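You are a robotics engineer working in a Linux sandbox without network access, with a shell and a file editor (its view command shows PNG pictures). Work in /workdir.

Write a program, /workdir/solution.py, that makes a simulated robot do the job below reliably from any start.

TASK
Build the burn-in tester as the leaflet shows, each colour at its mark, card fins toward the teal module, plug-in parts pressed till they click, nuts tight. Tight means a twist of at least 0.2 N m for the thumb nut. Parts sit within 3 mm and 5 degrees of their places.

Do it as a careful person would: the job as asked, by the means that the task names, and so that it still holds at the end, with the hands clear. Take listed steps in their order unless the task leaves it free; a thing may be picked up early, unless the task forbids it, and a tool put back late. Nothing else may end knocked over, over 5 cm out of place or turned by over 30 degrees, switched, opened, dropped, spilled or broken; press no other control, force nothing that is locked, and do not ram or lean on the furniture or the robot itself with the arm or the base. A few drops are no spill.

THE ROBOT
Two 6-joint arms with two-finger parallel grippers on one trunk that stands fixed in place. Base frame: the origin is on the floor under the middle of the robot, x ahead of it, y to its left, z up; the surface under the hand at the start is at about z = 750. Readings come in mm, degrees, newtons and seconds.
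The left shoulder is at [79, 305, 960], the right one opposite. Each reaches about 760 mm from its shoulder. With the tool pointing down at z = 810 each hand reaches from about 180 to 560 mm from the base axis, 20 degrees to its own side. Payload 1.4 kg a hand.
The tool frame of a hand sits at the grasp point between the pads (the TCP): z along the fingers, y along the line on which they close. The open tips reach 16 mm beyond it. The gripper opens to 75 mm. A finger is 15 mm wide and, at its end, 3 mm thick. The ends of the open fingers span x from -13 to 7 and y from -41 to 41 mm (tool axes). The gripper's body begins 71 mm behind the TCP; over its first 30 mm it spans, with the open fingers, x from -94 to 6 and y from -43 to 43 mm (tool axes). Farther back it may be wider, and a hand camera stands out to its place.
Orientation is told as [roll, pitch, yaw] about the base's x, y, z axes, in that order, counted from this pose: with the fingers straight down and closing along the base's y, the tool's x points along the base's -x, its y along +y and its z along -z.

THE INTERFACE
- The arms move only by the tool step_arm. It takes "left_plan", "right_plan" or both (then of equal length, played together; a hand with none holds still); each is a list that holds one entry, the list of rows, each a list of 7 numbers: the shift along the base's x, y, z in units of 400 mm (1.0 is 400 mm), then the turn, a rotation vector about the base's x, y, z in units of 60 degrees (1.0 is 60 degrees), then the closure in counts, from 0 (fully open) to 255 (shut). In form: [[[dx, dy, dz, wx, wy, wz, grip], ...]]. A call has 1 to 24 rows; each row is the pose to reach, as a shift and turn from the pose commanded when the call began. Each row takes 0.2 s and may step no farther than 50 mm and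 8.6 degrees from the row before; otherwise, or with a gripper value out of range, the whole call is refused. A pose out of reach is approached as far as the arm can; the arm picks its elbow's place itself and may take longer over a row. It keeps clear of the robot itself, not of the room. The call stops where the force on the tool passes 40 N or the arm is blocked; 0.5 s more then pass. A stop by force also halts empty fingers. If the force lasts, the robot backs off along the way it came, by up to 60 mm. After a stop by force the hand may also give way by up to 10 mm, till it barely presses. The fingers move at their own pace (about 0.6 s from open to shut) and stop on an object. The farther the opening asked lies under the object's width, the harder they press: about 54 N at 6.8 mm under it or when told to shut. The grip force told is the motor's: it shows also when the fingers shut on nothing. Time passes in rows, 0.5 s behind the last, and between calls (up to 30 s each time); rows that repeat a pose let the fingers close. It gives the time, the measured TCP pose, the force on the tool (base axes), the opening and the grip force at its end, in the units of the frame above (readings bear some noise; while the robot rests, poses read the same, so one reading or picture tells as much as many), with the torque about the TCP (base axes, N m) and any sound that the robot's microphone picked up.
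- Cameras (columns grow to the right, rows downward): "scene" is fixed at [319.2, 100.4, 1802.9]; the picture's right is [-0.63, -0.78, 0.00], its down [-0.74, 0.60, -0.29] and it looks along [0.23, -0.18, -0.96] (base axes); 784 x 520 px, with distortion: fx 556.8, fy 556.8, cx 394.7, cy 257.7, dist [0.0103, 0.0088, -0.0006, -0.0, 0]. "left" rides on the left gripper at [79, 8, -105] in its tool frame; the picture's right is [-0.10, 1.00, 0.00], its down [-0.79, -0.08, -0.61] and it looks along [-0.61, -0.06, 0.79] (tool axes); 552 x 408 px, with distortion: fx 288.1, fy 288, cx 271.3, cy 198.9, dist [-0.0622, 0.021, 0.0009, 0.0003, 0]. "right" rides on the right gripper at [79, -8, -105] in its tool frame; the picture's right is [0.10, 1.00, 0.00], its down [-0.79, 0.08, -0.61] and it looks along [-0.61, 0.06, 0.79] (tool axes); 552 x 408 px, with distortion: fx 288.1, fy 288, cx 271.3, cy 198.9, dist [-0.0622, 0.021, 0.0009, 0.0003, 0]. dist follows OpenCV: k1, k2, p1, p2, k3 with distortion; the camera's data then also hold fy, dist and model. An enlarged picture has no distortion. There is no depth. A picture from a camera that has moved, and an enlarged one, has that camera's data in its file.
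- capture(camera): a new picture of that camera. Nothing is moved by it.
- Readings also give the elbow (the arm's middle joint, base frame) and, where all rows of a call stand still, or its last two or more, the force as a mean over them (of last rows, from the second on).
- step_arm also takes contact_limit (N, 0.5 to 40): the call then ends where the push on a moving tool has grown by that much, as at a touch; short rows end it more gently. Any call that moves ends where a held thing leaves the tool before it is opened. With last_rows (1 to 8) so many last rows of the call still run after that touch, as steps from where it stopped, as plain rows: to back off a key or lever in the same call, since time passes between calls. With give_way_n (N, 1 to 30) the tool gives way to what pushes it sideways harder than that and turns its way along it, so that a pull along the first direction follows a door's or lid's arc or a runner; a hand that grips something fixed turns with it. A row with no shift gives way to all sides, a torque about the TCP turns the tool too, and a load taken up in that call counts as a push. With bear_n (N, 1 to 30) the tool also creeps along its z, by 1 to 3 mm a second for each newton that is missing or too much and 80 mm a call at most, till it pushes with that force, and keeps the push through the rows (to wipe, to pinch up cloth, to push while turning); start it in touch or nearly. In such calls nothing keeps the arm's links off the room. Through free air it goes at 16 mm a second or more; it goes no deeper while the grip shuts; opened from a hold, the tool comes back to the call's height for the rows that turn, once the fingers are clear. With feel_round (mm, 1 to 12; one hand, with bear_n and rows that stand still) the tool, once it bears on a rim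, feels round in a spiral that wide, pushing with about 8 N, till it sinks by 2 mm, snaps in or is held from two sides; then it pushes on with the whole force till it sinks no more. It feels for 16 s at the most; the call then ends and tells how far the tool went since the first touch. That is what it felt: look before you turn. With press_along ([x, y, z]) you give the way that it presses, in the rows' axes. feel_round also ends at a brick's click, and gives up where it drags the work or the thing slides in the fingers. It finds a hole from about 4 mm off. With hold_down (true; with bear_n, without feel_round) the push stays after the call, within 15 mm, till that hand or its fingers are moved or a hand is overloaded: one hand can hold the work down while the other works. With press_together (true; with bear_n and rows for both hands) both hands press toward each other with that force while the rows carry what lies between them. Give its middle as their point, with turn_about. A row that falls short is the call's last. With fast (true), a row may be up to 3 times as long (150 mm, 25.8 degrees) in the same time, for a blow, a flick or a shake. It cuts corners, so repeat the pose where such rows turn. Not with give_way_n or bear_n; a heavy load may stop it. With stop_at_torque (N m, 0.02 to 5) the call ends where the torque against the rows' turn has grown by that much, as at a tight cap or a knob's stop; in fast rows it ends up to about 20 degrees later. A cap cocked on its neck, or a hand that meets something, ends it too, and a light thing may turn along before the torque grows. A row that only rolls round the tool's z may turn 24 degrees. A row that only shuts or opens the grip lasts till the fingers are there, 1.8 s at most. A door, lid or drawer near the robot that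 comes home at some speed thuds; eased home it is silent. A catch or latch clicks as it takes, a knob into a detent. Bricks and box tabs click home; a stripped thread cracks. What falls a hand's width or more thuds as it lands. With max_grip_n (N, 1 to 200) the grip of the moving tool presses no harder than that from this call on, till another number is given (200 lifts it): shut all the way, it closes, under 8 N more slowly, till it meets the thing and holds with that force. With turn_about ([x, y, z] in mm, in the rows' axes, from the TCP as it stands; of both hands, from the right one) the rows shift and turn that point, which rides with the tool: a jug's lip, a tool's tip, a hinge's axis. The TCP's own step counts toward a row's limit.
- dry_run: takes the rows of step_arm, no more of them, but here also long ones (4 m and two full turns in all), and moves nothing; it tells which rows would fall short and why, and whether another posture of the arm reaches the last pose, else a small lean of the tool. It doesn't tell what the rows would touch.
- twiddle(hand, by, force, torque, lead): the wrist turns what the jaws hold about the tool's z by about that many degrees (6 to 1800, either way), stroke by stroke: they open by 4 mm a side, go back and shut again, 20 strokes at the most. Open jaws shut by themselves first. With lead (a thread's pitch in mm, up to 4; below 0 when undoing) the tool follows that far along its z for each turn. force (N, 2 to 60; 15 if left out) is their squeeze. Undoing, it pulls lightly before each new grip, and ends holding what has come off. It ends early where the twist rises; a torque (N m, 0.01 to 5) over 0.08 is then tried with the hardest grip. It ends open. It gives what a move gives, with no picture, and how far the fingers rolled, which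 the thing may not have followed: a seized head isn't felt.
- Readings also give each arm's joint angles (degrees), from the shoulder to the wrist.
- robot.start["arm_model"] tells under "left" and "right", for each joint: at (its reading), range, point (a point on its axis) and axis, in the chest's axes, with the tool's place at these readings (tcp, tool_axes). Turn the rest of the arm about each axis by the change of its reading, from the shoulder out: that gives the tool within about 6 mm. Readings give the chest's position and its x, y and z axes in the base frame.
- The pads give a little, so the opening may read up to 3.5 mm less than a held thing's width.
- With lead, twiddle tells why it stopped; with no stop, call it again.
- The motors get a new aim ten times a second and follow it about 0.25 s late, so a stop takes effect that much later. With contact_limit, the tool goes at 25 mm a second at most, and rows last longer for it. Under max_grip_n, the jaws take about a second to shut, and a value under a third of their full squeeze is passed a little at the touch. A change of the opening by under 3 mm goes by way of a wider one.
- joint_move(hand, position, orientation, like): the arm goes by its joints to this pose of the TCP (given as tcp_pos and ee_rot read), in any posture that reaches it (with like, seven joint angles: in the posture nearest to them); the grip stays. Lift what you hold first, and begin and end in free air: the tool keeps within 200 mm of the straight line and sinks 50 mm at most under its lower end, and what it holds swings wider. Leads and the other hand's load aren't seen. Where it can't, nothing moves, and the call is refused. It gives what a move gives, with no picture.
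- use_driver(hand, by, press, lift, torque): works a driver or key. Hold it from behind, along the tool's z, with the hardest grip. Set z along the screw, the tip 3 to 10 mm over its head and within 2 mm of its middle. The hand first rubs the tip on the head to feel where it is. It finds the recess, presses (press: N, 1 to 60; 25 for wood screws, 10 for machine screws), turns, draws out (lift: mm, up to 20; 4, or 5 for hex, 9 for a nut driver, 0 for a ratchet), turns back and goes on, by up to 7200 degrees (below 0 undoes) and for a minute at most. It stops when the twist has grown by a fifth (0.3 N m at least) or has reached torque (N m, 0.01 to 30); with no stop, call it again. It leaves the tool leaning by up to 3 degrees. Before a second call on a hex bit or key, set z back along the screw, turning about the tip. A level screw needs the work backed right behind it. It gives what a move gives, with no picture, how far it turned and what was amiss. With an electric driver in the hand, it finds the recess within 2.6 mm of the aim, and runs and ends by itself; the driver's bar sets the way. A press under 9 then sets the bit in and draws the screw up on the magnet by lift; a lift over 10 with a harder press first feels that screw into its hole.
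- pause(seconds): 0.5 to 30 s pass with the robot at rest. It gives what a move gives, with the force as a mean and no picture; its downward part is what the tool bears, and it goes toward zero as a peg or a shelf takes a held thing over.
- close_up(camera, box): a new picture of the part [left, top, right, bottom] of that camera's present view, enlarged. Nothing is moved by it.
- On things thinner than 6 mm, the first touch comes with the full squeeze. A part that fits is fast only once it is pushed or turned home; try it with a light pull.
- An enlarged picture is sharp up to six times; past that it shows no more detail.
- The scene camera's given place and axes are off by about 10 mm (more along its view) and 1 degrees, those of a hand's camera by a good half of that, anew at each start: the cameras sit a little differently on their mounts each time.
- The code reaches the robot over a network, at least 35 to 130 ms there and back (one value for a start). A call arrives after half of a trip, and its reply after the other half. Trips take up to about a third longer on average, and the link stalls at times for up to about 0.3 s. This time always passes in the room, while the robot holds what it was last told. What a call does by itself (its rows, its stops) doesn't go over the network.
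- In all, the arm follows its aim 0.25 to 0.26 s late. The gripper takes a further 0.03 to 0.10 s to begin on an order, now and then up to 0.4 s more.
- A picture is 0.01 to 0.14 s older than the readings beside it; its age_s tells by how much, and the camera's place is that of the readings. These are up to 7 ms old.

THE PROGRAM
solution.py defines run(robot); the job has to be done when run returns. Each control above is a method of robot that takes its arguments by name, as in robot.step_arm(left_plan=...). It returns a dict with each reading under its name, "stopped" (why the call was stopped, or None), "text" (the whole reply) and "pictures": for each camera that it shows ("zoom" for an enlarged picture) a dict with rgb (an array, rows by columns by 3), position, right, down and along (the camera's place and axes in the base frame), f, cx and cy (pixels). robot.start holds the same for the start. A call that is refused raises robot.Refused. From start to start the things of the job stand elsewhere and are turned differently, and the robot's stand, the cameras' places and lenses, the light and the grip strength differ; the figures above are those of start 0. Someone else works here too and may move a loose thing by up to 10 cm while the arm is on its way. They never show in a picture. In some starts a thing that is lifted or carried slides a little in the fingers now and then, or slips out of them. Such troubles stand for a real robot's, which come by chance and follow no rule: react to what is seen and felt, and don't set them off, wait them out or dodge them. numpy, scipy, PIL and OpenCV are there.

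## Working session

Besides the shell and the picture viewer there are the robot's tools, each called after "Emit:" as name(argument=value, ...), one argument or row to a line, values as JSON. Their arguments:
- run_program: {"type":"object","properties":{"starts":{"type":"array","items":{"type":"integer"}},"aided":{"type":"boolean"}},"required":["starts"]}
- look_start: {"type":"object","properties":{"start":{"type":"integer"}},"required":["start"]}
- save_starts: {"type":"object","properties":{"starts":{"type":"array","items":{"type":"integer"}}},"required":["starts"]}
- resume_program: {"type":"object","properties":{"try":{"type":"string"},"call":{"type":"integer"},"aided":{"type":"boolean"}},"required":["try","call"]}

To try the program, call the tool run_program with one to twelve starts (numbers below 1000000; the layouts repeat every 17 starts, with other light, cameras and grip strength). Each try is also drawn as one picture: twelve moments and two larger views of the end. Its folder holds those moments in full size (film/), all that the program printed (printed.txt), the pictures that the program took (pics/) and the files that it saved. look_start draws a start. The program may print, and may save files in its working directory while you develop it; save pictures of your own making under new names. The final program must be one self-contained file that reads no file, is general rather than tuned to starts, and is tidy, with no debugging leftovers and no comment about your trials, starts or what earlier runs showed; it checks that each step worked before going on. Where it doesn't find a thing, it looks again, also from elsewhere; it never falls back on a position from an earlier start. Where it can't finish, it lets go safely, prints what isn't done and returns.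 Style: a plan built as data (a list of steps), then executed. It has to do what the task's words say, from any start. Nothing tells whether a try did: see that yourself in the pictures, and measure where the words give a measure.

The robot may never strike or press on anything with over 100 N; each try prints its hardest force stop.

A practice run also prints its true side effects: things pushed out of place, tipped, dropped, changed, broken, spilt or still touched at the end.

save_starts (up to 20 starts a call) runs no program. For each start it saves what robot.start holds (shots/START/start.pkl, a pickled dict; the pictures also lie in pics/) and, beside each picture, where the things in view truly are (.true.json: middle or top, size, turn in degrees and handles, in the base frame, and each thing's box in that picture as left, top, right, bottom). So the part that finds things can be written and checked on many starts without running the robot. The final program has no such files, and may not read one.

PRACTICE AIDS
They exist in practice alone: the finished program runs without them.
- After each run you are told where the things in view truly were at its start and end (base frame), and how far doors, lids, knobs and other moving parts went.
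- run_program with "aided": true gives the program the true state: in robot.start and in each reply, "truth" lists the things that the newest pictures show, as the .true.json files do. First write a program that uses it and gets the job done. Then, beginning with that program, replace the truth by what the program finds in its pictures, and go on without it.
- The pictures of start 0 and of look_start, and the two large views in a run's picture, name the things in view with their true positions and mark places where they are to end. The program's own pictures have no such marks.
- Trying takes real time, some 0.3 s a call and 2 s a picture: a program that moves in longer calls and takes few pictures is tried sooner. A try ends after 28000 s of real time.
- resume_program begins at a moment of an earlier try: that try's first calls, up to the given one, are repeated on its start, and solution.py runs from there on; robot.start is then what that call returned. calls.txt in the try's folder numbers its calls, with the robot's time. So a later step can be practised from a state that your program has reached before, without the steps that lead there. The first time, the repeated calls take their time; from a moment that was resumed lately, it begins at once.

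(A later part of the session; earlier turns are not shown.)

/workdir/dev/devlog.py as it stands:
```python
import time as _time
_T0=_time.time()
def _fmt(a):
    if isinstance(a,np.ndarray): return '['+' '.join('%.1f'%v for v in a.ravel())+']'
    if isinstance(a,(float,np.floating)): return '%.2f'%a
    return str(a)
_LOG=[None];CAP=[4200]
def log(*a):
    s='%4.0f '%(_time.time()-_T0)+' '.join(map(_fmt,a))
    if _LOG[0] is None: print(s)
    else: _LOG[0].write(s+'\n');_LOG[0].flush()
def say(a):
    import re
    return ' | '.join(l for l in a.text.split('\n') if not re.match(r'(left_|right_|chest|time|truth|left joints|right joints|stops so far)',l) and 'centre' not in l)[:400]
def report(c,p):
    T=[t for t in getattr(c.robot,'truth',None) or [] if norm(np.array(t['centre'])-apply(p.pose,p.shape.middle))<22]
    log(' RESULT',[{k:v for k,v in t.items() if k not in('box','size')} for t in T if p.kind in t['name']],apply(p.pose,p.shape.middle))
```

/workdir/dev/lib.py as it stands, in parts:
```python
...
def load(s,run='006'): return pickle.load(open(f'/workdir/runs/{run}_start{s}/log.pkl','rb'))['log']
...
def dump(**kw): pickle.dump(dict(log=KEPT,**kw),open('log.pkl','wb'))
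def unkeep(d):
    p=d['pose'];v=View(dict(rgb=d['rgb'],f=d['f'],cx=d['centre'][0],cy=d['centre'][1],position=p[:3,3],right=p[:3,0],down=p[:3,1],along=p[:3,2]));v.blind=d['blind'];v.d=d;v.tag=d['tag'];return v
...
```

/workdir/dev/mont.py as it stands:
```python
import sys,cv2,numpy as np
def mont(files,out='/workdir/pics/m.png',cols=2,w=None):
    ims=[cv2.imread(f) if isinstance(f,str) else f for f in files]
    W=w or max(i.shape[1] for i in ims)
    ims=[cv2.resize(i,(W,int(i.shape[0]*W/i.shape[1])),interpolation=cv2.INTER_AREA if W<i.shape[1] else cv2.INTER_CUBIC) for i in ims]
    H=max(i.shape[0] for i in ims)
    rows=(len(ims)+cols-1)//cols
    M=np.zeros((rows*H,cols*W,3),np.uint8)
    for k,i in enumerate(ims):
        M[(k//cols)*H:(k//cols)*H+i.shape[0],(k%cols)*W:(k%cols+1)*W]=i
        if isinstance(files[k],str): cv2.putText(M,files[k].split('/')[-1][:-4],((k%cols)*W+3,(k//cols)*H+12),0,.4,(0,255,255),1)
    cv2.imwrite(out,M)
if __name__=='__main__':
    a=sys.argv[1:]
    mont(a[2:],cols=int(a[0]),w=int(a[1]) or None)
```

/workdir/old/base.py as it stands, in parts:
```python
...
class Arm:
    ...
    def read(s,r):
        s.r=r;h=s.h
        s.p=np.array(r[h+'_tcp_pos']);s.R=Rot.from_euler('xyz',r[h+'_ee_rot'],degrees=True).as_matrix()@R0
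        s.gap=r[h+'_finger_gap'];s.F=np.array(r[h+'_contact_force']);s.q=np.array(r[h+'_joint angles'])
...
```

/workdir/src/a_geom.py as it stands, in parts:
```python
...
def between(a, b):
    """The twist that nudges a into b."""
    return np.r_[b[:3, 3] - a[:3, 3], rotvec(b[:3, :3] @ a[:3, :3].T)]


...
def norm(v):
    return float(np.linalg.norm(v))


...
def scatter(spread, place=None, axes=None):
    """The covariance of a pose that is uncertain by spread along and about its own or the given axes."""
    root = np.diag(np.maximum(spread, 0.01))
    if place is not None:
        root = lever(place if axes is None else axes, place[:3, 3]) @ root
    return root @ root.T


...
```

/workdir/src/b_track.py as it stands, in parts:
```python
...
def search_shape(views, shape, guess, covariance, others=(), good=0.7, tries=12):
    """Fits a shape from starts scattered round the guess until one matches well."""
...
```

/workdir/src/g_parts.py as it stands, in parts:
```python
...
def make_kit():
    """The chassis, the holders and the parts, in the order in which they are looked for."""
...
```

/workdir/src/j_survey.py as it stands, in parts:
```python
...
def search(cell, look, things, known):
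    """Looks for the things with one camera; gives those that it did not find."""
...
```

```bash
cd /workdir; cat > /tmp/t8.py <<'EOF'
from h import *
import lib,glob,collections
K={t.name:t for t in make_kit()};R=collections.defaultdict(list)
runs=[r.split('/')[-1] for r in sorted(glob.glob('/workdir/runs/030_*')+glob.glob('/workdir/runs/04[23]_*')+glob.glob('/workdir/runs/029_start22'))]
for run in runs:
    L=open(f'/workdir/runs/{run}/log.txt').read().split('\n');T=[]
    for i,l in enumerate(L):
        if 'SEATED' in l:
            r=re.search(r"'tilt': (\d+)",L[i+1]);T.append((int(r.group(1)) if r else (0 if 'centre' in L[i+1] else -1)) if 'after pull' not in L[i+1] else -1)
    k=0
    for f in sorted(glob.glob(f'/workdir/runs/{run}/kept/*.pkl')):
        d=pickle.load(open(f,'rb'))
        if not d['tag'].startswith('seated '): continue
        t=T[k];k+=1;part=K[d['tag'][7:]]
        if t<0 or part.kind not in('relay','fuse'): continue
        v=unkeep(d);out=[]
        for sp in((0.5,0.5,2,2,2,1),(0.3,0.3,0.5,4,4,1),(0.2,0.2,0.25,4,4,1)):
            g=d['guess'];fit=search_shape([v],part.shape,g,scatter(sp),[d['bodies'][1]]+d['others']);out.append(np.r_[fit.share,between(g,fit.pose)])
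        R[part.kind].append((t,np.array(out),run))
pickle.dump(R,open('/tmp/seated.pkl','wb'))
for k,v in R.items():
    A=np.array([x[1] for x in v if x[0]<=1]);print(k,len(A))
    for j in range(3): print('  mean',A[:,j].mean(0),'sd',A[:,j].std(0),'tilt pct',np.percentile(np.linalg.norm(A[:,j,4:6],axis=1),(50,90,97,100)))
    for t,o,run in sorted(v,key=lambda x:x[0]):
        if t>=3: print('   ',t,run,*['%.2f z%4.1f r%5.1f p%5.1f |'%(a[0],a[3],a[4],a[5]) for a in o])
EOF
timeout 570 dev/py /tmp/t8.py
```

```text
relay 38
  mean [ 0.99  0.29  0.01  0.94  0.02 -1.26  0.07] sd [0.02 0.04 0.05 0.23 0.28 0.93 0.32] tilt pct [1.25 2.41 2.95 3.03]
  mean [ 0.99  0.39  0.01  0.79  0.01 -1.18  0.07] sd [0.02 0.05 0.05 0.22 0.27 0.92 0.32] tilt pct [1.16 2.31 2.8  2.91]
  mean [ 0.99  0.44  0.01  0.58  0.   -0.88  0.07] sd [0.02 0.08 0.04 0.17 0.26 0.85 0.32] tilt pct [0.96 1.88 2.23 2.47]
    3 030_start27 1.00 z 1.2 r  0.0 p -3.1 | 1.00 z 0.9 r  0.0 p -3.0 | 1.00 z 0.7 r  0.0 p -2.8 |
    3 030_start27 1.00 z 1.7 r  0.2 p -3.9 | 1.00 z 1.4 r  0.2 p -3.8 | 1.00 z 1.1 r  0.2 p -3.2 |
    6 043_start1004 1.00 z 1.7 r -0.8 p  5.0 | 1.00 z 1.1 r -0.8 p  5.2 | 1.00 z 0.7 r -0.8 p  5.5 |
    6 043_start1006 1.00 z 1.5 r  0.4 p  5.3 | 1.00 z 0.9 r  0.4 p  5.5 | 1.00 z 0.6 r  0.4 p  5.7 |
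    7 043_start1003 1.00 z 1.7 r  0.2 p  6.7 | 1.00 z 1.0 r  0.2 p  6.9 | 1.00 z 0.6 r  0.2 p  7.2 |
    8 030_start32 1.00 z 1.8 r -0.4 p  7.1 | 1.00 z 1.0 r -0.4 p  7.4 | 1.00 z 0.6 r -0.3 p  7.7 |
    8 030_start32 1.00 z 2.2 r  0.9 p  7.1 | 1.00 z 1.3 r  1.0 p  7.4 | 1.00 z 0.8 r  1.1 p  7.8 |
    12 043_start1003 1.00 z 2.9 r -0.3 p-13.0 | 0.99 z 2.4 r -0.3 p-12.9 | 0.82 z 0.7 r -0.3 p -7.9 |
    19 043_start1004 0.95 z 4.3 r -1.5 p-19.8 | 0.98 z 3.6 r -1.5 p-19.7 | 0.68 z 0.3 r -1.2 p -0.7 |
    20 043_start1006 0.98 z 4.1 r -1.2 p-20.1 | 0.99 z 3.3 r -1.1 p-20.0 | 0.68 z 0.2 r -0.8 p -1.4 |
fuse 68
  mean [ 0.91 -0.74 -0.02 -0.15 -0.39  0.91 -0.04] sd [0.08 0.27 0.12 1.07 0.55 1.02 0.47] tilt pct [1.26 2.22 2.4  3.33]
  mean [ 0.89 -0.47 -0.03 -0.01 -0.44  0.14 -0.14] sd [0.1  0.27 0.12 0.29 0.37 0.95 0.5 ] tilt pct [0.87 1.77 1.88 2.27]
  mean [ 0.87 -0.23 -0.03 -0.01 -0.38 -0.63 -0.19] sd [0.1  0.19 0.09 0.15 0.52 0.88 0.56] tilt pct [0.98 1.62 2.17 5.2 ]
    3 029_start22 0.99 z 1.4 r -2.6 p -0.4 | 0.99 z 1.0 r -2.7 p -0.1 | 0.99 z 0.7 r -2.6 p  0.7 |
    3 043_start1004 0.89 z 0.5 r  2.5 p -0.1 | 0.97 z-0.0 r -1.0 p -0.4 | 0.97 z-0.0 r -1.0 p -0.8 |
    3 043_start1004 0.99 z 0.4 r  1.8 p -2.0 | 1.00 z 0.3 r  1.6 p -2.4 | 1.00 z 0.2 r  0.8 p -2.6 |
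    4 043_start1003 0.90 z 1.7 r  3.6 p  1.1 | 0.90 z 1.1 r  2.8 p  0.5 | 0.77 z 0.4 r -1.2 p -0.9 |
    5 043_start1006 0.89 z 1.3 r  3.4 p -0.5 | 0.99 z 0.5 r -0.8 p -0.6 | 0.99 z 0.1 r -3.6 p -0.6 |
    7 042_start1072 0.95 z 0.7 r -5.9 p  0.3 | 0.97 z 0.4 r -6.6 p -0.0 | 0.95 z 0.3 r -6.8 p -0.5 |
    12 043_start1003 0.91 z 4.3 r -2.7 p  0.3 | 0.94 z 0.8 r-12.0 p  0.1 | 0.96 z 0.4 r-13.0 p -0.2 |
    15 043_start1004 0.98 z 4.0 r -3.3 p  0.3 | 0.94 z 0.7 r-14.3 p -0.1 | 0.96 z 0.4 r-15.2 p -0.4 |
    15 043_start1006 0.97 z 4.8 r -3.1 p  1.0 | 0.95 z 0.7 r-16.2 p  0.5 | 0.91 z 0.3 r-18.2 p  0.2 |
```

```bash
cd /workdir; wc -l src/*.py; cat src/l_fit.py
```

```text
   108 src/a_geom.py
   371 src/b_track.py
    79 src/c_models.py
    79 src/d_kin.py
    96 src/e_hand.py
   296 src/f_arm.py
   108 src/g_parts.py
    98 src/h_cell.py
   183 src/i_plan.py
   453 src/j_survey.py
   258 src/k_skills.py
   217 src/l_fit.py
    70 src/m_run.py
  2416 total


# ---------------------------------------------------------------- fitting parts

STROKE = 96  # the wrist turns a nut from this far on one side of its middle to as far on the other
LEAD = 0.66  # how far a nut comes down in one stroke
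TIGHT = 0.38  # N m, with room for the friction in the reading


def offset_from(cell, arm, seat):
    """The twist from its seat to the part in the hand, in the chassis' axes."""
    return between(seat, inv(cell.chassis.pose) @ arm.pose @ arm.in_hand)


def over_seat(cell, arm, seat, height):
    """The tool's pose with the part in the hand so high over its seat."""
    return shifted(cell.chassis.pose @ seat @ inv(arm.in_hand), Z * height)


def view_held(cell, arm, seat, zoom):
    """One picture that shows how the part lies in the hand and where its seat is."""
    part, guess = arm.held, arm.pose @ arm.in_hand
    view = arm.look(np.r_[apply(guess, part.shape.corners), apply(cell.chassis.pose @ seat, CUBE * (45, 45, 5))], zoom)
    measure_held(cell, arm, view)
    found = cell.sight_chassis(arm, view)
    keep('held ' + part.name, view, arm, bodies=[(part.shape, arm.pose @ arm.in_hand), cell.chassis.body], guess=guess, others=cell.bodies(cell.chassis))
    return found


def carry_over(cell, arm, seat):
    """Brings the part in the hand over its seat, with a look from afar first."""
    entry = arm.held.entry
    over = over_seat(cell, arm, seat, entry) @ pose(turn=rot(Y * max(0, arm.grasp.tilt - 24)))
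    arm.travel(arm.raised(shifted(over, -80 * over[:3, 2] * (1, 1, 0))), cell.bodies())
    if not view_held(cell, arm, seat, 1.2):
        raise Trouble('the chassis is not where it was')
    arm.move(arm.raised(over_seat(cell, arm, seat, entry)), over_seat(cell, arm, seat, entry + 25), stride=25)


def likeliest(arm, missed):
    """Where a seat most likely is, given the offsets at which the part caught on its rim."""
    grid = np.mgrid[-4.8:4.9:0.4, -4.8:4.9:0.4, 0:1].reshape(3, -1).T
    depth = (arm.pose @ arm.camera)[:3, 2] * (1, 1, 0)
    chance = np.exp(-((grid ** 2).sum(1) - 0.55 * (grid @ depth / norm(depth)) ** 2) / 2.4)
    for miss in missed:
        chance *= 1 - 0.92 * np.exp(-(((grid - miss) ** 2).sum(1) / 1.1) ** 2)
    return grid[chance.argmax()]


def seek(cell, arm, seat, enter):
    """Tries the likeliest places round the seat in turn, till enter tells that the part has gone in."""
    carry_over(cell, arm, seat)
    entry, missed = arm.held.entry, []
    while len(missed) < 12:
        arm.move(over_seat(cell, arm, seat, entry + 16), over_seat(cell, arm, seat, entry + 11), stride=10)
        view_held(cell, arm, seat, 2.2)
        wanted = likeliest(arm, missed)
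        arm.settle(shifted(over_seat(cell, arm, seat, entry + 3), wanted), -Z * 6, 0.7)
        aside = offset_from(cell, arm, seat)[:3] * (1, 1, 0)
        log(' settled', wanted, offset_from(cell, arm, seat))
        if enter(cell, arm, shifted(seat, aside)):
            log(' hops', len(missed))
            return
        missed.append(aside)
        arm.move(shifted(arm.pose, Z * (entry + 8 - offset_from(cell, arm, seat)[2])), stride=6, free=False)
    raise Trouble(f'the {arm.held.name} does not go in')


def lower(cell, arm, seat):
    """Lowers the part into its guides; false if it catches on their rim."""
    entry = arm.held.entry
    if entry > 10:
        arm.move(over_seat(cell, arm, seat, entry - 5), stride=3, free=False, force=-3 * Z)
        log(' in', offset_from(cell, arm, seat), arm.force)
        if offset_from(cell, arm, seat)[2] > entry - 4.5:
            return False
    arm.move(over_seat(cell, arm, seat, 0), stride=3, free=False)
    log(' down', offset_from(cell, arm, seat), arm.force, arm.clicks)
    return True


def plug_in(cell, arm, seat):
    """Lowers the part and presses it harder and harder; true once it clicks."""
    part, clicks = arm.held, arm.clicks
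    if not lower(cell, arm, seat):
        return False
    start = arm.pose
    for force in PRESSES:
        if arm.clicks > clicks or not arm.push(-Z * force, start):
            break
        log(' press', offset_from(cell, arm, seat), arm.force, arm.clicks - clicks)
    arm.relax()
    cell.loosen_chassis(1.0, 0.3)
    if arm.clicks == clicks and part.kind == 'fan' and part.astray and offset_from(cell, arm, seat)[2] < 5:
        spin = part.spun(SIDE)
        arm.in_hand, arm.grasp.pose, arm.grasp.level = arm.in_hand @ spin, inv(spin) @ arm.grasp.pose, inv(spin) @ arm.grasp.level
        raise Trouble('the fan is down without a click, so it is tried on another of its edges')
    return arm.clicks > clicks


def lay_on(cell, arm, seat):
    """Lowers the bar over the studs; true once it lies on the posts."""
    if not lower(cell, arm, seat):
        return False
    arm.push(-Z * 4)
    arm.relax()
    log(' laid', offset_from(cell, arm, seat))
    return offset_from(cell, arm, seat)[2] < 4


def stroke(cell, arm, seat, height, count=10):
    """The tool's poses through one stroke that turns a nut on its stud clockwise."""
    stud = cell.chassis.pose @ seat
    outward = stud[:2, 3] - arm.chain.base
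    middle = np.degrees(np.arctan2(outward[1], outward[0]))
    nut = shifted(stud, Z * height)[:3, 3]
    hold = arm.in_hand[:3, 3] if arm.held else inv(Grasp(arm, KINDS['nut'].grips[0], 0, 0).pose)[:3, 3]
    return [pose(nut, aim(middle + yaw, 0)) @ pose(-hold) for yaw in np.linspace(STROKE, -STROKE, count + 1)]


def turning_arms(cell, seat):
    """The arms that can turn a nut on this stud, or else the one that comes nearest to it."""
    rooms = {arm: min(map(arm.room, stroke(cell, arm, seat, 15)[1:-1])) for arm in cell.arms.values()}
    return [arm for arm, room in rooms.items() if room >= min(25, max(rooms.values()))]


def start_thread(cell, arm, seat):
    """Turns the nut on the stud's end under a light push; true if it then withstands a pull."""
    entry = arm.held.entry
    path = stroke(cell, arm, seat, entry - 1, 24)
    arm.move(path[0], stride=3, free=False, force=-2 * Z)
    log(' on', offset_from(cell, arm, seat))
    arm.roll(path[1:], 0, 7, -3 * Z)
    arm.relax()
    low = offset_from(cell, arm, seat)[2]
    arm.push(4 * Z)
    rise = offset_from(cell, arm, seat)[2] - low
    log(' turned', low, rise, arm.gap)
    arm.relax()
    if rise < 4 and low < entry - 1:
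        return True
    arm.move(shifted(arm.pose, Z * 12), stride=6, free=False)
    arm.roll(stroke(cell, arm, seat, entry + 12)[::-1], 0, 12)
    return False


def check_fitted(cell, arm, part):
    """Looks at the chassis and a part on it; gives how far the part is from its seat, or None if it is not seen."""
    view = arm.look(part.corners(30), 2.2)
    cell.sight_chassis(arm, view)
    fit = search_shape([view], part.shape, part.pose, scatter((0.5, 0.5, 2, 2, 2, 1)), cell.bodies(part))
    log(' SEATED', part.name, fit.share, between(part.pose, fit.pose))
    keep('seated ' + part.name, view, arm, bodies=[(part.shape, fit.pose), cell.chassis.body], guess=part.pose, others=cell.bodies(cell.chassis, part))
    return between(part.pose, fit.pose) if fit.share > 0.35 else None


def fit_part(cell, kind, index):
    """Puts a part of the kind, and of the colour of the mark there, into its seat."""
    seat = pose(SEATS[kind][index])
    if kind == 'card' and cell.marks['module'][0] == 'teal':
        seat = turned(seat, 180)
    arm = next((arm for arm in cell.arms.values() if arm.held), None)
    arm = arm or fetch(cell, kind, cell.marks[kind][index] if kind in cell.marks else None, seat)
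    part, goal = arm.held, seat
    if kind == 'nut':
        goal = turned(seat, yaw_of(inv(cell.chassis.pose) @ stroke(cell, arm, seat, 0)[0] @ arm.in_hand))
    seek(cell, arm, goal, {'bar': lay_on, 'nut': start_thread}.get(kind, plug_in))
    let_go(arm, 11 if kind in ('bar', 'nut') else 7)
    part.holder, part.slot = cell.chassis, seat
    cell.put(cell.chassis, cell.chassis.pose)
    if kind != 'nut':
        check_fitted(cell, arm, part)
    report(cell, part)


def twist_home(arm):
    """Turns the gripped nut on in small steps with the hardest grip; true once it withstands the full twist."""
    arm.grip(0, max_grip_n=200)
    for _ in range(12):
        log('  twist', yaw_of(arm.pose @ pose(turn=DOWN)), arm.torque, arm.force, arm.gap)
        if arm.torque[2] >= TIGHT or arm.room(arm.pose) < 16:
            break
        arm.twist(max(-0.4, arm.torque[2] - TIGHT - 0.06))
    tight = arm.torque[2] >= TIGHT
    arm.twist(arm.torque[2])
    log('  eased', yaw_of(arm.pose @ pose(turn=DOWN)), arm.torque, arm.force, arm.gap, say(arm))
    return tight


def tighten(cell, index):
    """Runs a nut that has caught its thread down, stroke by stroke, and tightens it."""
    seat = pose(SEATS['nut'][index])
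    nut = min(cell.contents(cell.chassis), key=lambda part: norm(part.slot - seat))
    arm = min(turning_arms(cell, seat), key=lambda arm: norm(between(arm.pose, nut.pose)[:3]))
    cell.park(arm)
    arm.opening = 35
    arm.travel(arm.eased(stroke(cell, arm, seat, 35)[0]))
    if not cell.sight_chassis(arm, arm.look()):
        raise Trouble('the chassis is not where it was')
    arm.move(stroke(cell, arm, seat, 20)[0], stride=12)
    arm.settle(stroke(cell, arm, seat, 1)[0], -Z * 8, 1.2)
    for count in range(16):
        path = stroke(cell, arm, seat, 0.5)
        nut.strokes += 1
        free = arm.roll(path[1:], 0, 20 if nut.strokes < 9 else 6, max_grip_n=18, stop_at_torque=0.17)
        log(' stroke', count, between(path[-1], arm.pose), arm.gap, arm.stopped)
        if not arm.grips(24.5):
            raise Trouble('the fingers missed the nut')
        if not free and twist_home(arm):
            break
        done = np.argmin([norm(between(tool, arm.pose)) for tool in path])
        arm.roll(path[max(done - 1, 0)::-1], 35, 20)
    else:
        raise Trouble('the nut does not get tight')
    withdraw(arm, 40)
    cell.loosen_chassis(2, 1)
    check_fitted(cell, arm, nut)
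```

```bash
cd /workdir; cat src/k_skills.py
```

```text
# ---------------------------------------------------------------- taking and moving things

RESTING = (4, 4, 1.2, 0.4, 0.4, 3)


def inspect(cell, arm, thing):
    """Measures a resting thing with the hand camera; its holder and its neighbours there follow."""
    play_room = (1, 1, 1, 2.5, 2.5, 2.5) if thing.astray else np.multiply((0, 0, 0, 2, 1, 0), thing.loose)
    for margin, doubt in ((16, 1), (45, 3)):
        view = arm.look(thing.corners(margin))
        covariance = scatter(np.multiply(RESTING, (doubt, doubt, 1, 1, 1, doubt))) + scatter(play_room, thing.pose)
        fit = search_shape([view], thing.shape, thing.pose, covariance, cell.bodies(thing))
        log('inspect', thing.name, arm.side, fit.share, fit.count, between(thing.pose, fit.pose))
        keep('inspect ' + thing.name, view, arm, bodies=[(thing.shape, fit.pose)], guess=thing.pose, others=cell.bodies(thing))
        mixed_up = thing.holder and thing.misses < 2 and wrong_paint(view, thing, fit.pose)
        if fit.share > 0.45 and not mixed_up:
            place = thing.settled(fit.pose, 6 if thing.astray else 30)
            if thing.holder:
                cell.put(thing.holder, shifted(thing.holder.pose, place[:3, 3] - thing.pose[:3, 3]))
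            cell.put(thing, place)
            return
    raise Trouble(f'the {thing.name} is not where it was')


def approach(cell, thing, grasp):
    """Brings the hand before the thing and measures it from there."""
    arm = grasp.arm
    cell.park(arm)
    arm.opening = grasp.opening
    arm.travel(thing.pose @ grasp.pose @ pose(-Z * STANDOFF))
    before = thing.pose
    inspect(cell, arm, thing)
    if norm(between(before, thing.pose) * (1, 1, 0, 0, 0, 1)) > 12 * max(1, thing.misses):
        raise Trouble(f'the {thing.name} has moved')


def take_hold(cell, thing, grasp):
    arm = grasp.arm
    approach(cell, thing, grasp)
    goal = thing.pose @ grasp.pose
    for back in (30, 20):
        arm.move(goal @ pose(-Z * (back + 10)), goal @ pose(-Z * back), stride=12)
    arm.move(goal, stride=7, free=not grasp.rough)
    log(' at', between(goal, arm.pose), arm.force)
    if norm(between(goal, arm.pose)[:3] * (1, 1, not grasp.rough)) > 1.5:
        arm.settle(goal, 8 * goal[:3, 2], 1.5)
    arm.grip(0, max_grip_n=200)
    if 1 < arm.gap - grasp.width < 5:  # the fingertips have met the holder
        log(' too low', between(goal, arm.pose), arm.gap)
        arm.grip(grasp.opening)
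        arm.settle(shifted(goal, Z * 2), -Z * 5, 1.5, 2)
        arm.grip(0)
    log(' gripped', between(goal, arm.pose), arm.gap)
    if not arm.grips(grasp.width):
        raise Trouble(f'the fingers missed the {thing.name}')


def withdraw(arm, opening):
    """Opens the fingers and draws the hand back along them."""
    arm.grip(min(OPEN, opening))
    arm.move(arm.pose @ pose(-Z * 20), arm.eased(arm.pose @ pose(-Z * STANDOFF), 10), stride=14)


def pick(cell, part, grasp):
    """Takes the part and lifts it clear."""
    arm = grasp.arm
    part.misses += 1
    take_hold(cell, part, grasp)
    slide = (apply(inv(arm.pose) @ part.pose @ grasp.pose, PAD) - PAD) * (1, 0, 1)
    arm.held, arm.grasp = part, grasp
    arm.in_hand = arm.gripped = shifted(inv(grasp.level), slide)
    part.leave(part.pose)
    lifted = shifted(arm.pose, Z * 28)
    arm.move(lifted, stride=7, free=False)
    if grasp.cant:  # such a grip is less sure, so the part is brought nearer before it goes higher
        arm.move(shifted(lifted, 70 * arm.inward(lifted)), stride=20)
    log(' lifted', arm.gap)


def measure_held(cell, arm, view):
    """Finds how the part lies in the hand: as it was gripped or, if that fits far worse, as it has slid or turned."""
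    part, pads, guess = arm.held, arm.pose @ pose(PAD), arm.pose @ arm.gripped
    best = Fit(guess)
    for slide, sag, turn, tries in ((0.7, 1.2, 3 if part.astray else 0.4, 4), (2, 4, 0.4, 6), (2, 4, 6, 8)):
        covariance = scatter((slide, 0.3, slide, 0.6, turn, 0.6), guess, pads) + scatter((0, 0, sag, 0, 0, 0))
        fit = search_shape([view], part.shape, guess, covariance, cell.bodies(), 0.8, tries)
        log(' in hand' if slide < 1 else '  loose', fit.share, fit.count, between(arm.gripped, inv(arm.pose) @ fit.pose))
        if slide < 1 or (fit.share > 0.7 and fit.count > 1.3 * best.count):
            best = fit
        if best.share > (0.7 if slide < 1 else 0.5):
            break
    if best.share > 0.45:
        arm.in_hand = inv(arm.pose) @ best.pose
        if norm(between(guess, best.pose)) > 5:
            arm.gripped = arm.in_hand


def let_go(arm, spare):
    """Releases the part where it is."""
    part, part.pose = arm.held, arm.pose @ arm.in_hand
    arm.held = None
    withdraw(arm, arm.grasp.width + spare)


def set_down(cell, arm, place):
    """Puts the part in the hand on the table."""
    part, grasp = arm.held, arm.grasp
    goal = place @ grasp.level
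    arm.travel(shifted(goal, Z * 25), cell.bodies())
    arm.move(shifted(goal, Z * 8), shifted(goal, Z * 1), stride=5, free=False, force=-2 * Z)
    log(' set down', between(goal, arm.pose), arm.force, arm.gap)
    arm.relax()
    let_go(arm, grasp.opening - grasp.width)
    part.pose = part.grounded(part.settled(part.pose, 30))


def lay_aside(cell, arm):
    """Puts the part in the hand on a free spot of the table."""
    part, bodies = arm.held, cell.obstacles()
    lie = next(filter(arm.grasp.suits, part.lies), np.eye(4))
    for tried, places in enumerate(free_spots(cell, part, lie, arm.chain.base * (0, 0.8) + (400, 0))):
        for place in places:
            if best_grasp([arm.grasp], [Station(shifted(place, Z * 3), level=True)], bodies)[0] < arm.grasp.cost + 5 + tried:
                return set_down(cell, arm, place)
    raise Trouble(f'there is no room to lay down the {part.name}')


def drag(cell, nut, grasp):
    """Slips one finger under the rim of a nut that is too far off to be gripped, pinches it and draws it nearer."""
    arm = grasp.arm
    approach(cell, nut, grasp)
    goal, inward = nut.pose @ grasp.pose, arm.inward(nut.pose)
    back = goal[:3, 2] * (-1, -1, 0) / norm(goal[:2, 2])
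    arm.move(shifted(goal, 26 * back + 14 * Z), stride=10)
    arm.settle(shifted(goal, 12 * back + 6 * Z), -8 * back - 4 * Z, 2)
    log(' over', between(goal, arm.pose))
    arm.move(shifted(goal, 10 * back), stride=3, free=False, force=-1.5 * Z)
    log(' touch', between(goal, arm.pose), arm.force)
    for beyond in (3, 5.5, 8, 10.5):
        play({arm: arm.commands([shifted(goal, -beyond * back)], 2, bearing=-1.5 * Z)})
        log(' under', between(goal, arm.pose), arm.force)
        if between(goal, arm.pose)[:3] @ back < -0.5:
            break
    arm.grip(0, max_grip_n=20)
    log(' pinched', between(goal, arm.pose), arm.force, arm.gap)
    if arm.gap < grasp.width - 3.5:
        raise Trouble('the fingers missed the nut')
    end = shifted(goal, DRAG * inward)
    arm.move(shifted(goal, 8 * Z), shifted(end, 8 * Z), shifted(end, 3 * Z), stride=5, free=False)
    log(' drawn', between(end, arm.pose), arm.force, arm.gap)
    arm.grip(grasp.opening + 4)
    arm.move(shifted(end, 12 * back + 2 * Z), stride=3, free=False)
    withdraw(arm, grasp.opening + 4)
    cell.put(nut, shifted(nut.pose, DRAG * inward))


def make_room(cell):
    """Slides the fuse strip aside, by no more than it takes, where it narrows the chassis' way too much."""
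    strip = cell.of_kind('fuse strip')[0]
    start, least = strip.pose, find_lane(cell)[0]
    outward = Y * np.sign(start[1, 3] - cell.chassis.pose[1, 3])
    options = []
    for shift in range(10, 36, 5) if least < 6 else ():
        cell.put(strip, shifted(start, shift * outward))
        options.append((min(find_lane(cell)[0], 10) - shift / 100, shift))
    cell.put(strip, start)
    room, shift = max(options, default=(least, 0))
    log('lane', least, room, shift)
    stations = [Station(start), Station(shifted(start, shift * outward))]
    grasp = room > least + 2 and best_grasp(grasps_of(strip, cell.arms.values()), stations, cell.obstacles(strip, *cell.contents(strip)))[1]
    if grasp:
        take_hold(cell, strip, grasp)
        before = grasp.arm.pose
        grasp.arm.move(shifted(before, shift * outward), stride=5, free=False)
        grasp.arm.relax()
        cell.put(strip, grasp.arm.pose @ inv(before) @ strip.pose)
        withdraw(grasp.arm, grasp.opening)


def haul(cell):
    """Takes the chassis by both posts and draws it along the lane."""
    chassis, holds = cell.chassis, {}
    for arm, (x, y) in zip((cell.arms['left'], cell.arms['right']), POSTS):
        tool = arm.eased(chassis.pose @ pose((x, y, 68), aim(-10 * np.sign(y), 30)))
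        holds[arm], arm.opening = inv(chassis.pose) @ tool, 40
        if norm(holds[arm][:2, 3] - (x, y)) > 1:
            raise Trouble('the chassis is out of reach')
        arm.travel(tool @ pose(-Z * 45))
    if not all([cell.sight_chassis(arm, arm.look()) for arm in holds]):
        raise Trouble('the chassis is not where it was')

    def lead(way, **options):
        return move_together({arm: [place @ hold for place in way] for arm, hold in holds.items()}, **options)

    def hands_off():
        return np.mean([between(chassis.pose @ hold, arm.pose)[:3] for arm, hold in holds.items()], axis=0) * (1, 1, 0)

    way = find_lane(cell)[1]
    lead([chassis.pose], stride=15)
    for arm in holds:
        arm.opening = 0
    lead([chassis.pose], free=False)
    log('gaps', [arm.gap for arm in holds], hands_off())
    if not all(arm.grips(11) for arm in holds):
        raise Trouble('the fingers missed the posts')
    cell.loosen_chassis(6, 2)
    cell.put(chassis, way[-1])
    if lead(way, free=False):
        log('lag', hands_off(), [arm.force for arm in holds])
        lead(steps(way[-1], shifted(way[-1], -hands_off()), 3), free=False)
    play({arm: steps(arm.command, arm.strained(arm.reading, np.zeros(3)), 3) for arm in holds})
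    cell.put(chassis, shifted(chassis.pose, hands_off()))
    for arm in holds:
        arm.opening = 40
    play({arm: [arm.command] for arm in holds})
    move_together({arm: [arm.pose @ pose(-Z * 45)] for arm in holds})
    if not all([cell.sight_chassis(arm, arm.look()) for arm in holds]):
        raise Trouble('the chassis did not follow')
    log('chassis', between(flat(0, 0), chassis.pose))


def draw_near(cell):
    """Brings the chassis to where both hands can work on it upright."""
    if cell.chassis.pose[0, 3] > WORK_X + 10:
        make_room(cell)
        haul(cell)
        survey(cell)
    if cell.chassis.pose[0, 3] > WORK_X + 10:
        raise Trouble('the chassis is still too far off')


def fetch(cell, kind, paint, seat):
    """Gets a part for the seat into a hand that can fit it, by way of a nearer place if need be."""
    parts = [part for part in cell.of_kind(kind) if part.holder is not cell.chassis and paint in (None, part.paint)]
    arms = turning_arms(cell, seat) if kind == 'nut' else list(cell.arms.values())
    for _ in range(6):
        goal = Station(cell.chassis.pose @ seat, parts[0].entry + 25, 7, PRESSES[-1] * (kind not in ('bar', 'nut')))
        cost, grasp, part = min(((*best_grasp(grasps_of(part, arms), [Station(part.pose), goal], cell.obstacles(part)), part)
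                                 for part in parts), key=itemgetter(0))
        if grasp:
            log('== ', part.name, grasp.arm.side, grasp.width, grasp.tilt, cost)
            pick(cell, part, grasp)
            return grasp.arm
        parts.sort(key=lambda part: min(norm(part.pose[:2, 3] - arm.chain.base) for arm in cell.arms.values()))
        grasp, place = plan_staging(cell, parts[0], arms, goal)
        if grasp:
            log('== stage', parts[0].name, grasp.arm.side, grasp.tilt, grasp.cant, between(flat(0, 0), place))
            pick(cell, parts[0], grasp)
            set_down(cell, grasp.arm, place)
            continue
        grasp = kind == 'nut' and parts[0].pose[2, 2] > 0.99 and plan_dragging(cell, parts[0])
        if not grasp:
            break
        log('== drag', parts[0].name, grasp.arm.side, grasp.cant)
        drag(cell, parts[0], grasp)
    raise Trouble(f'no hand can bring a {kind} to its seat')
```

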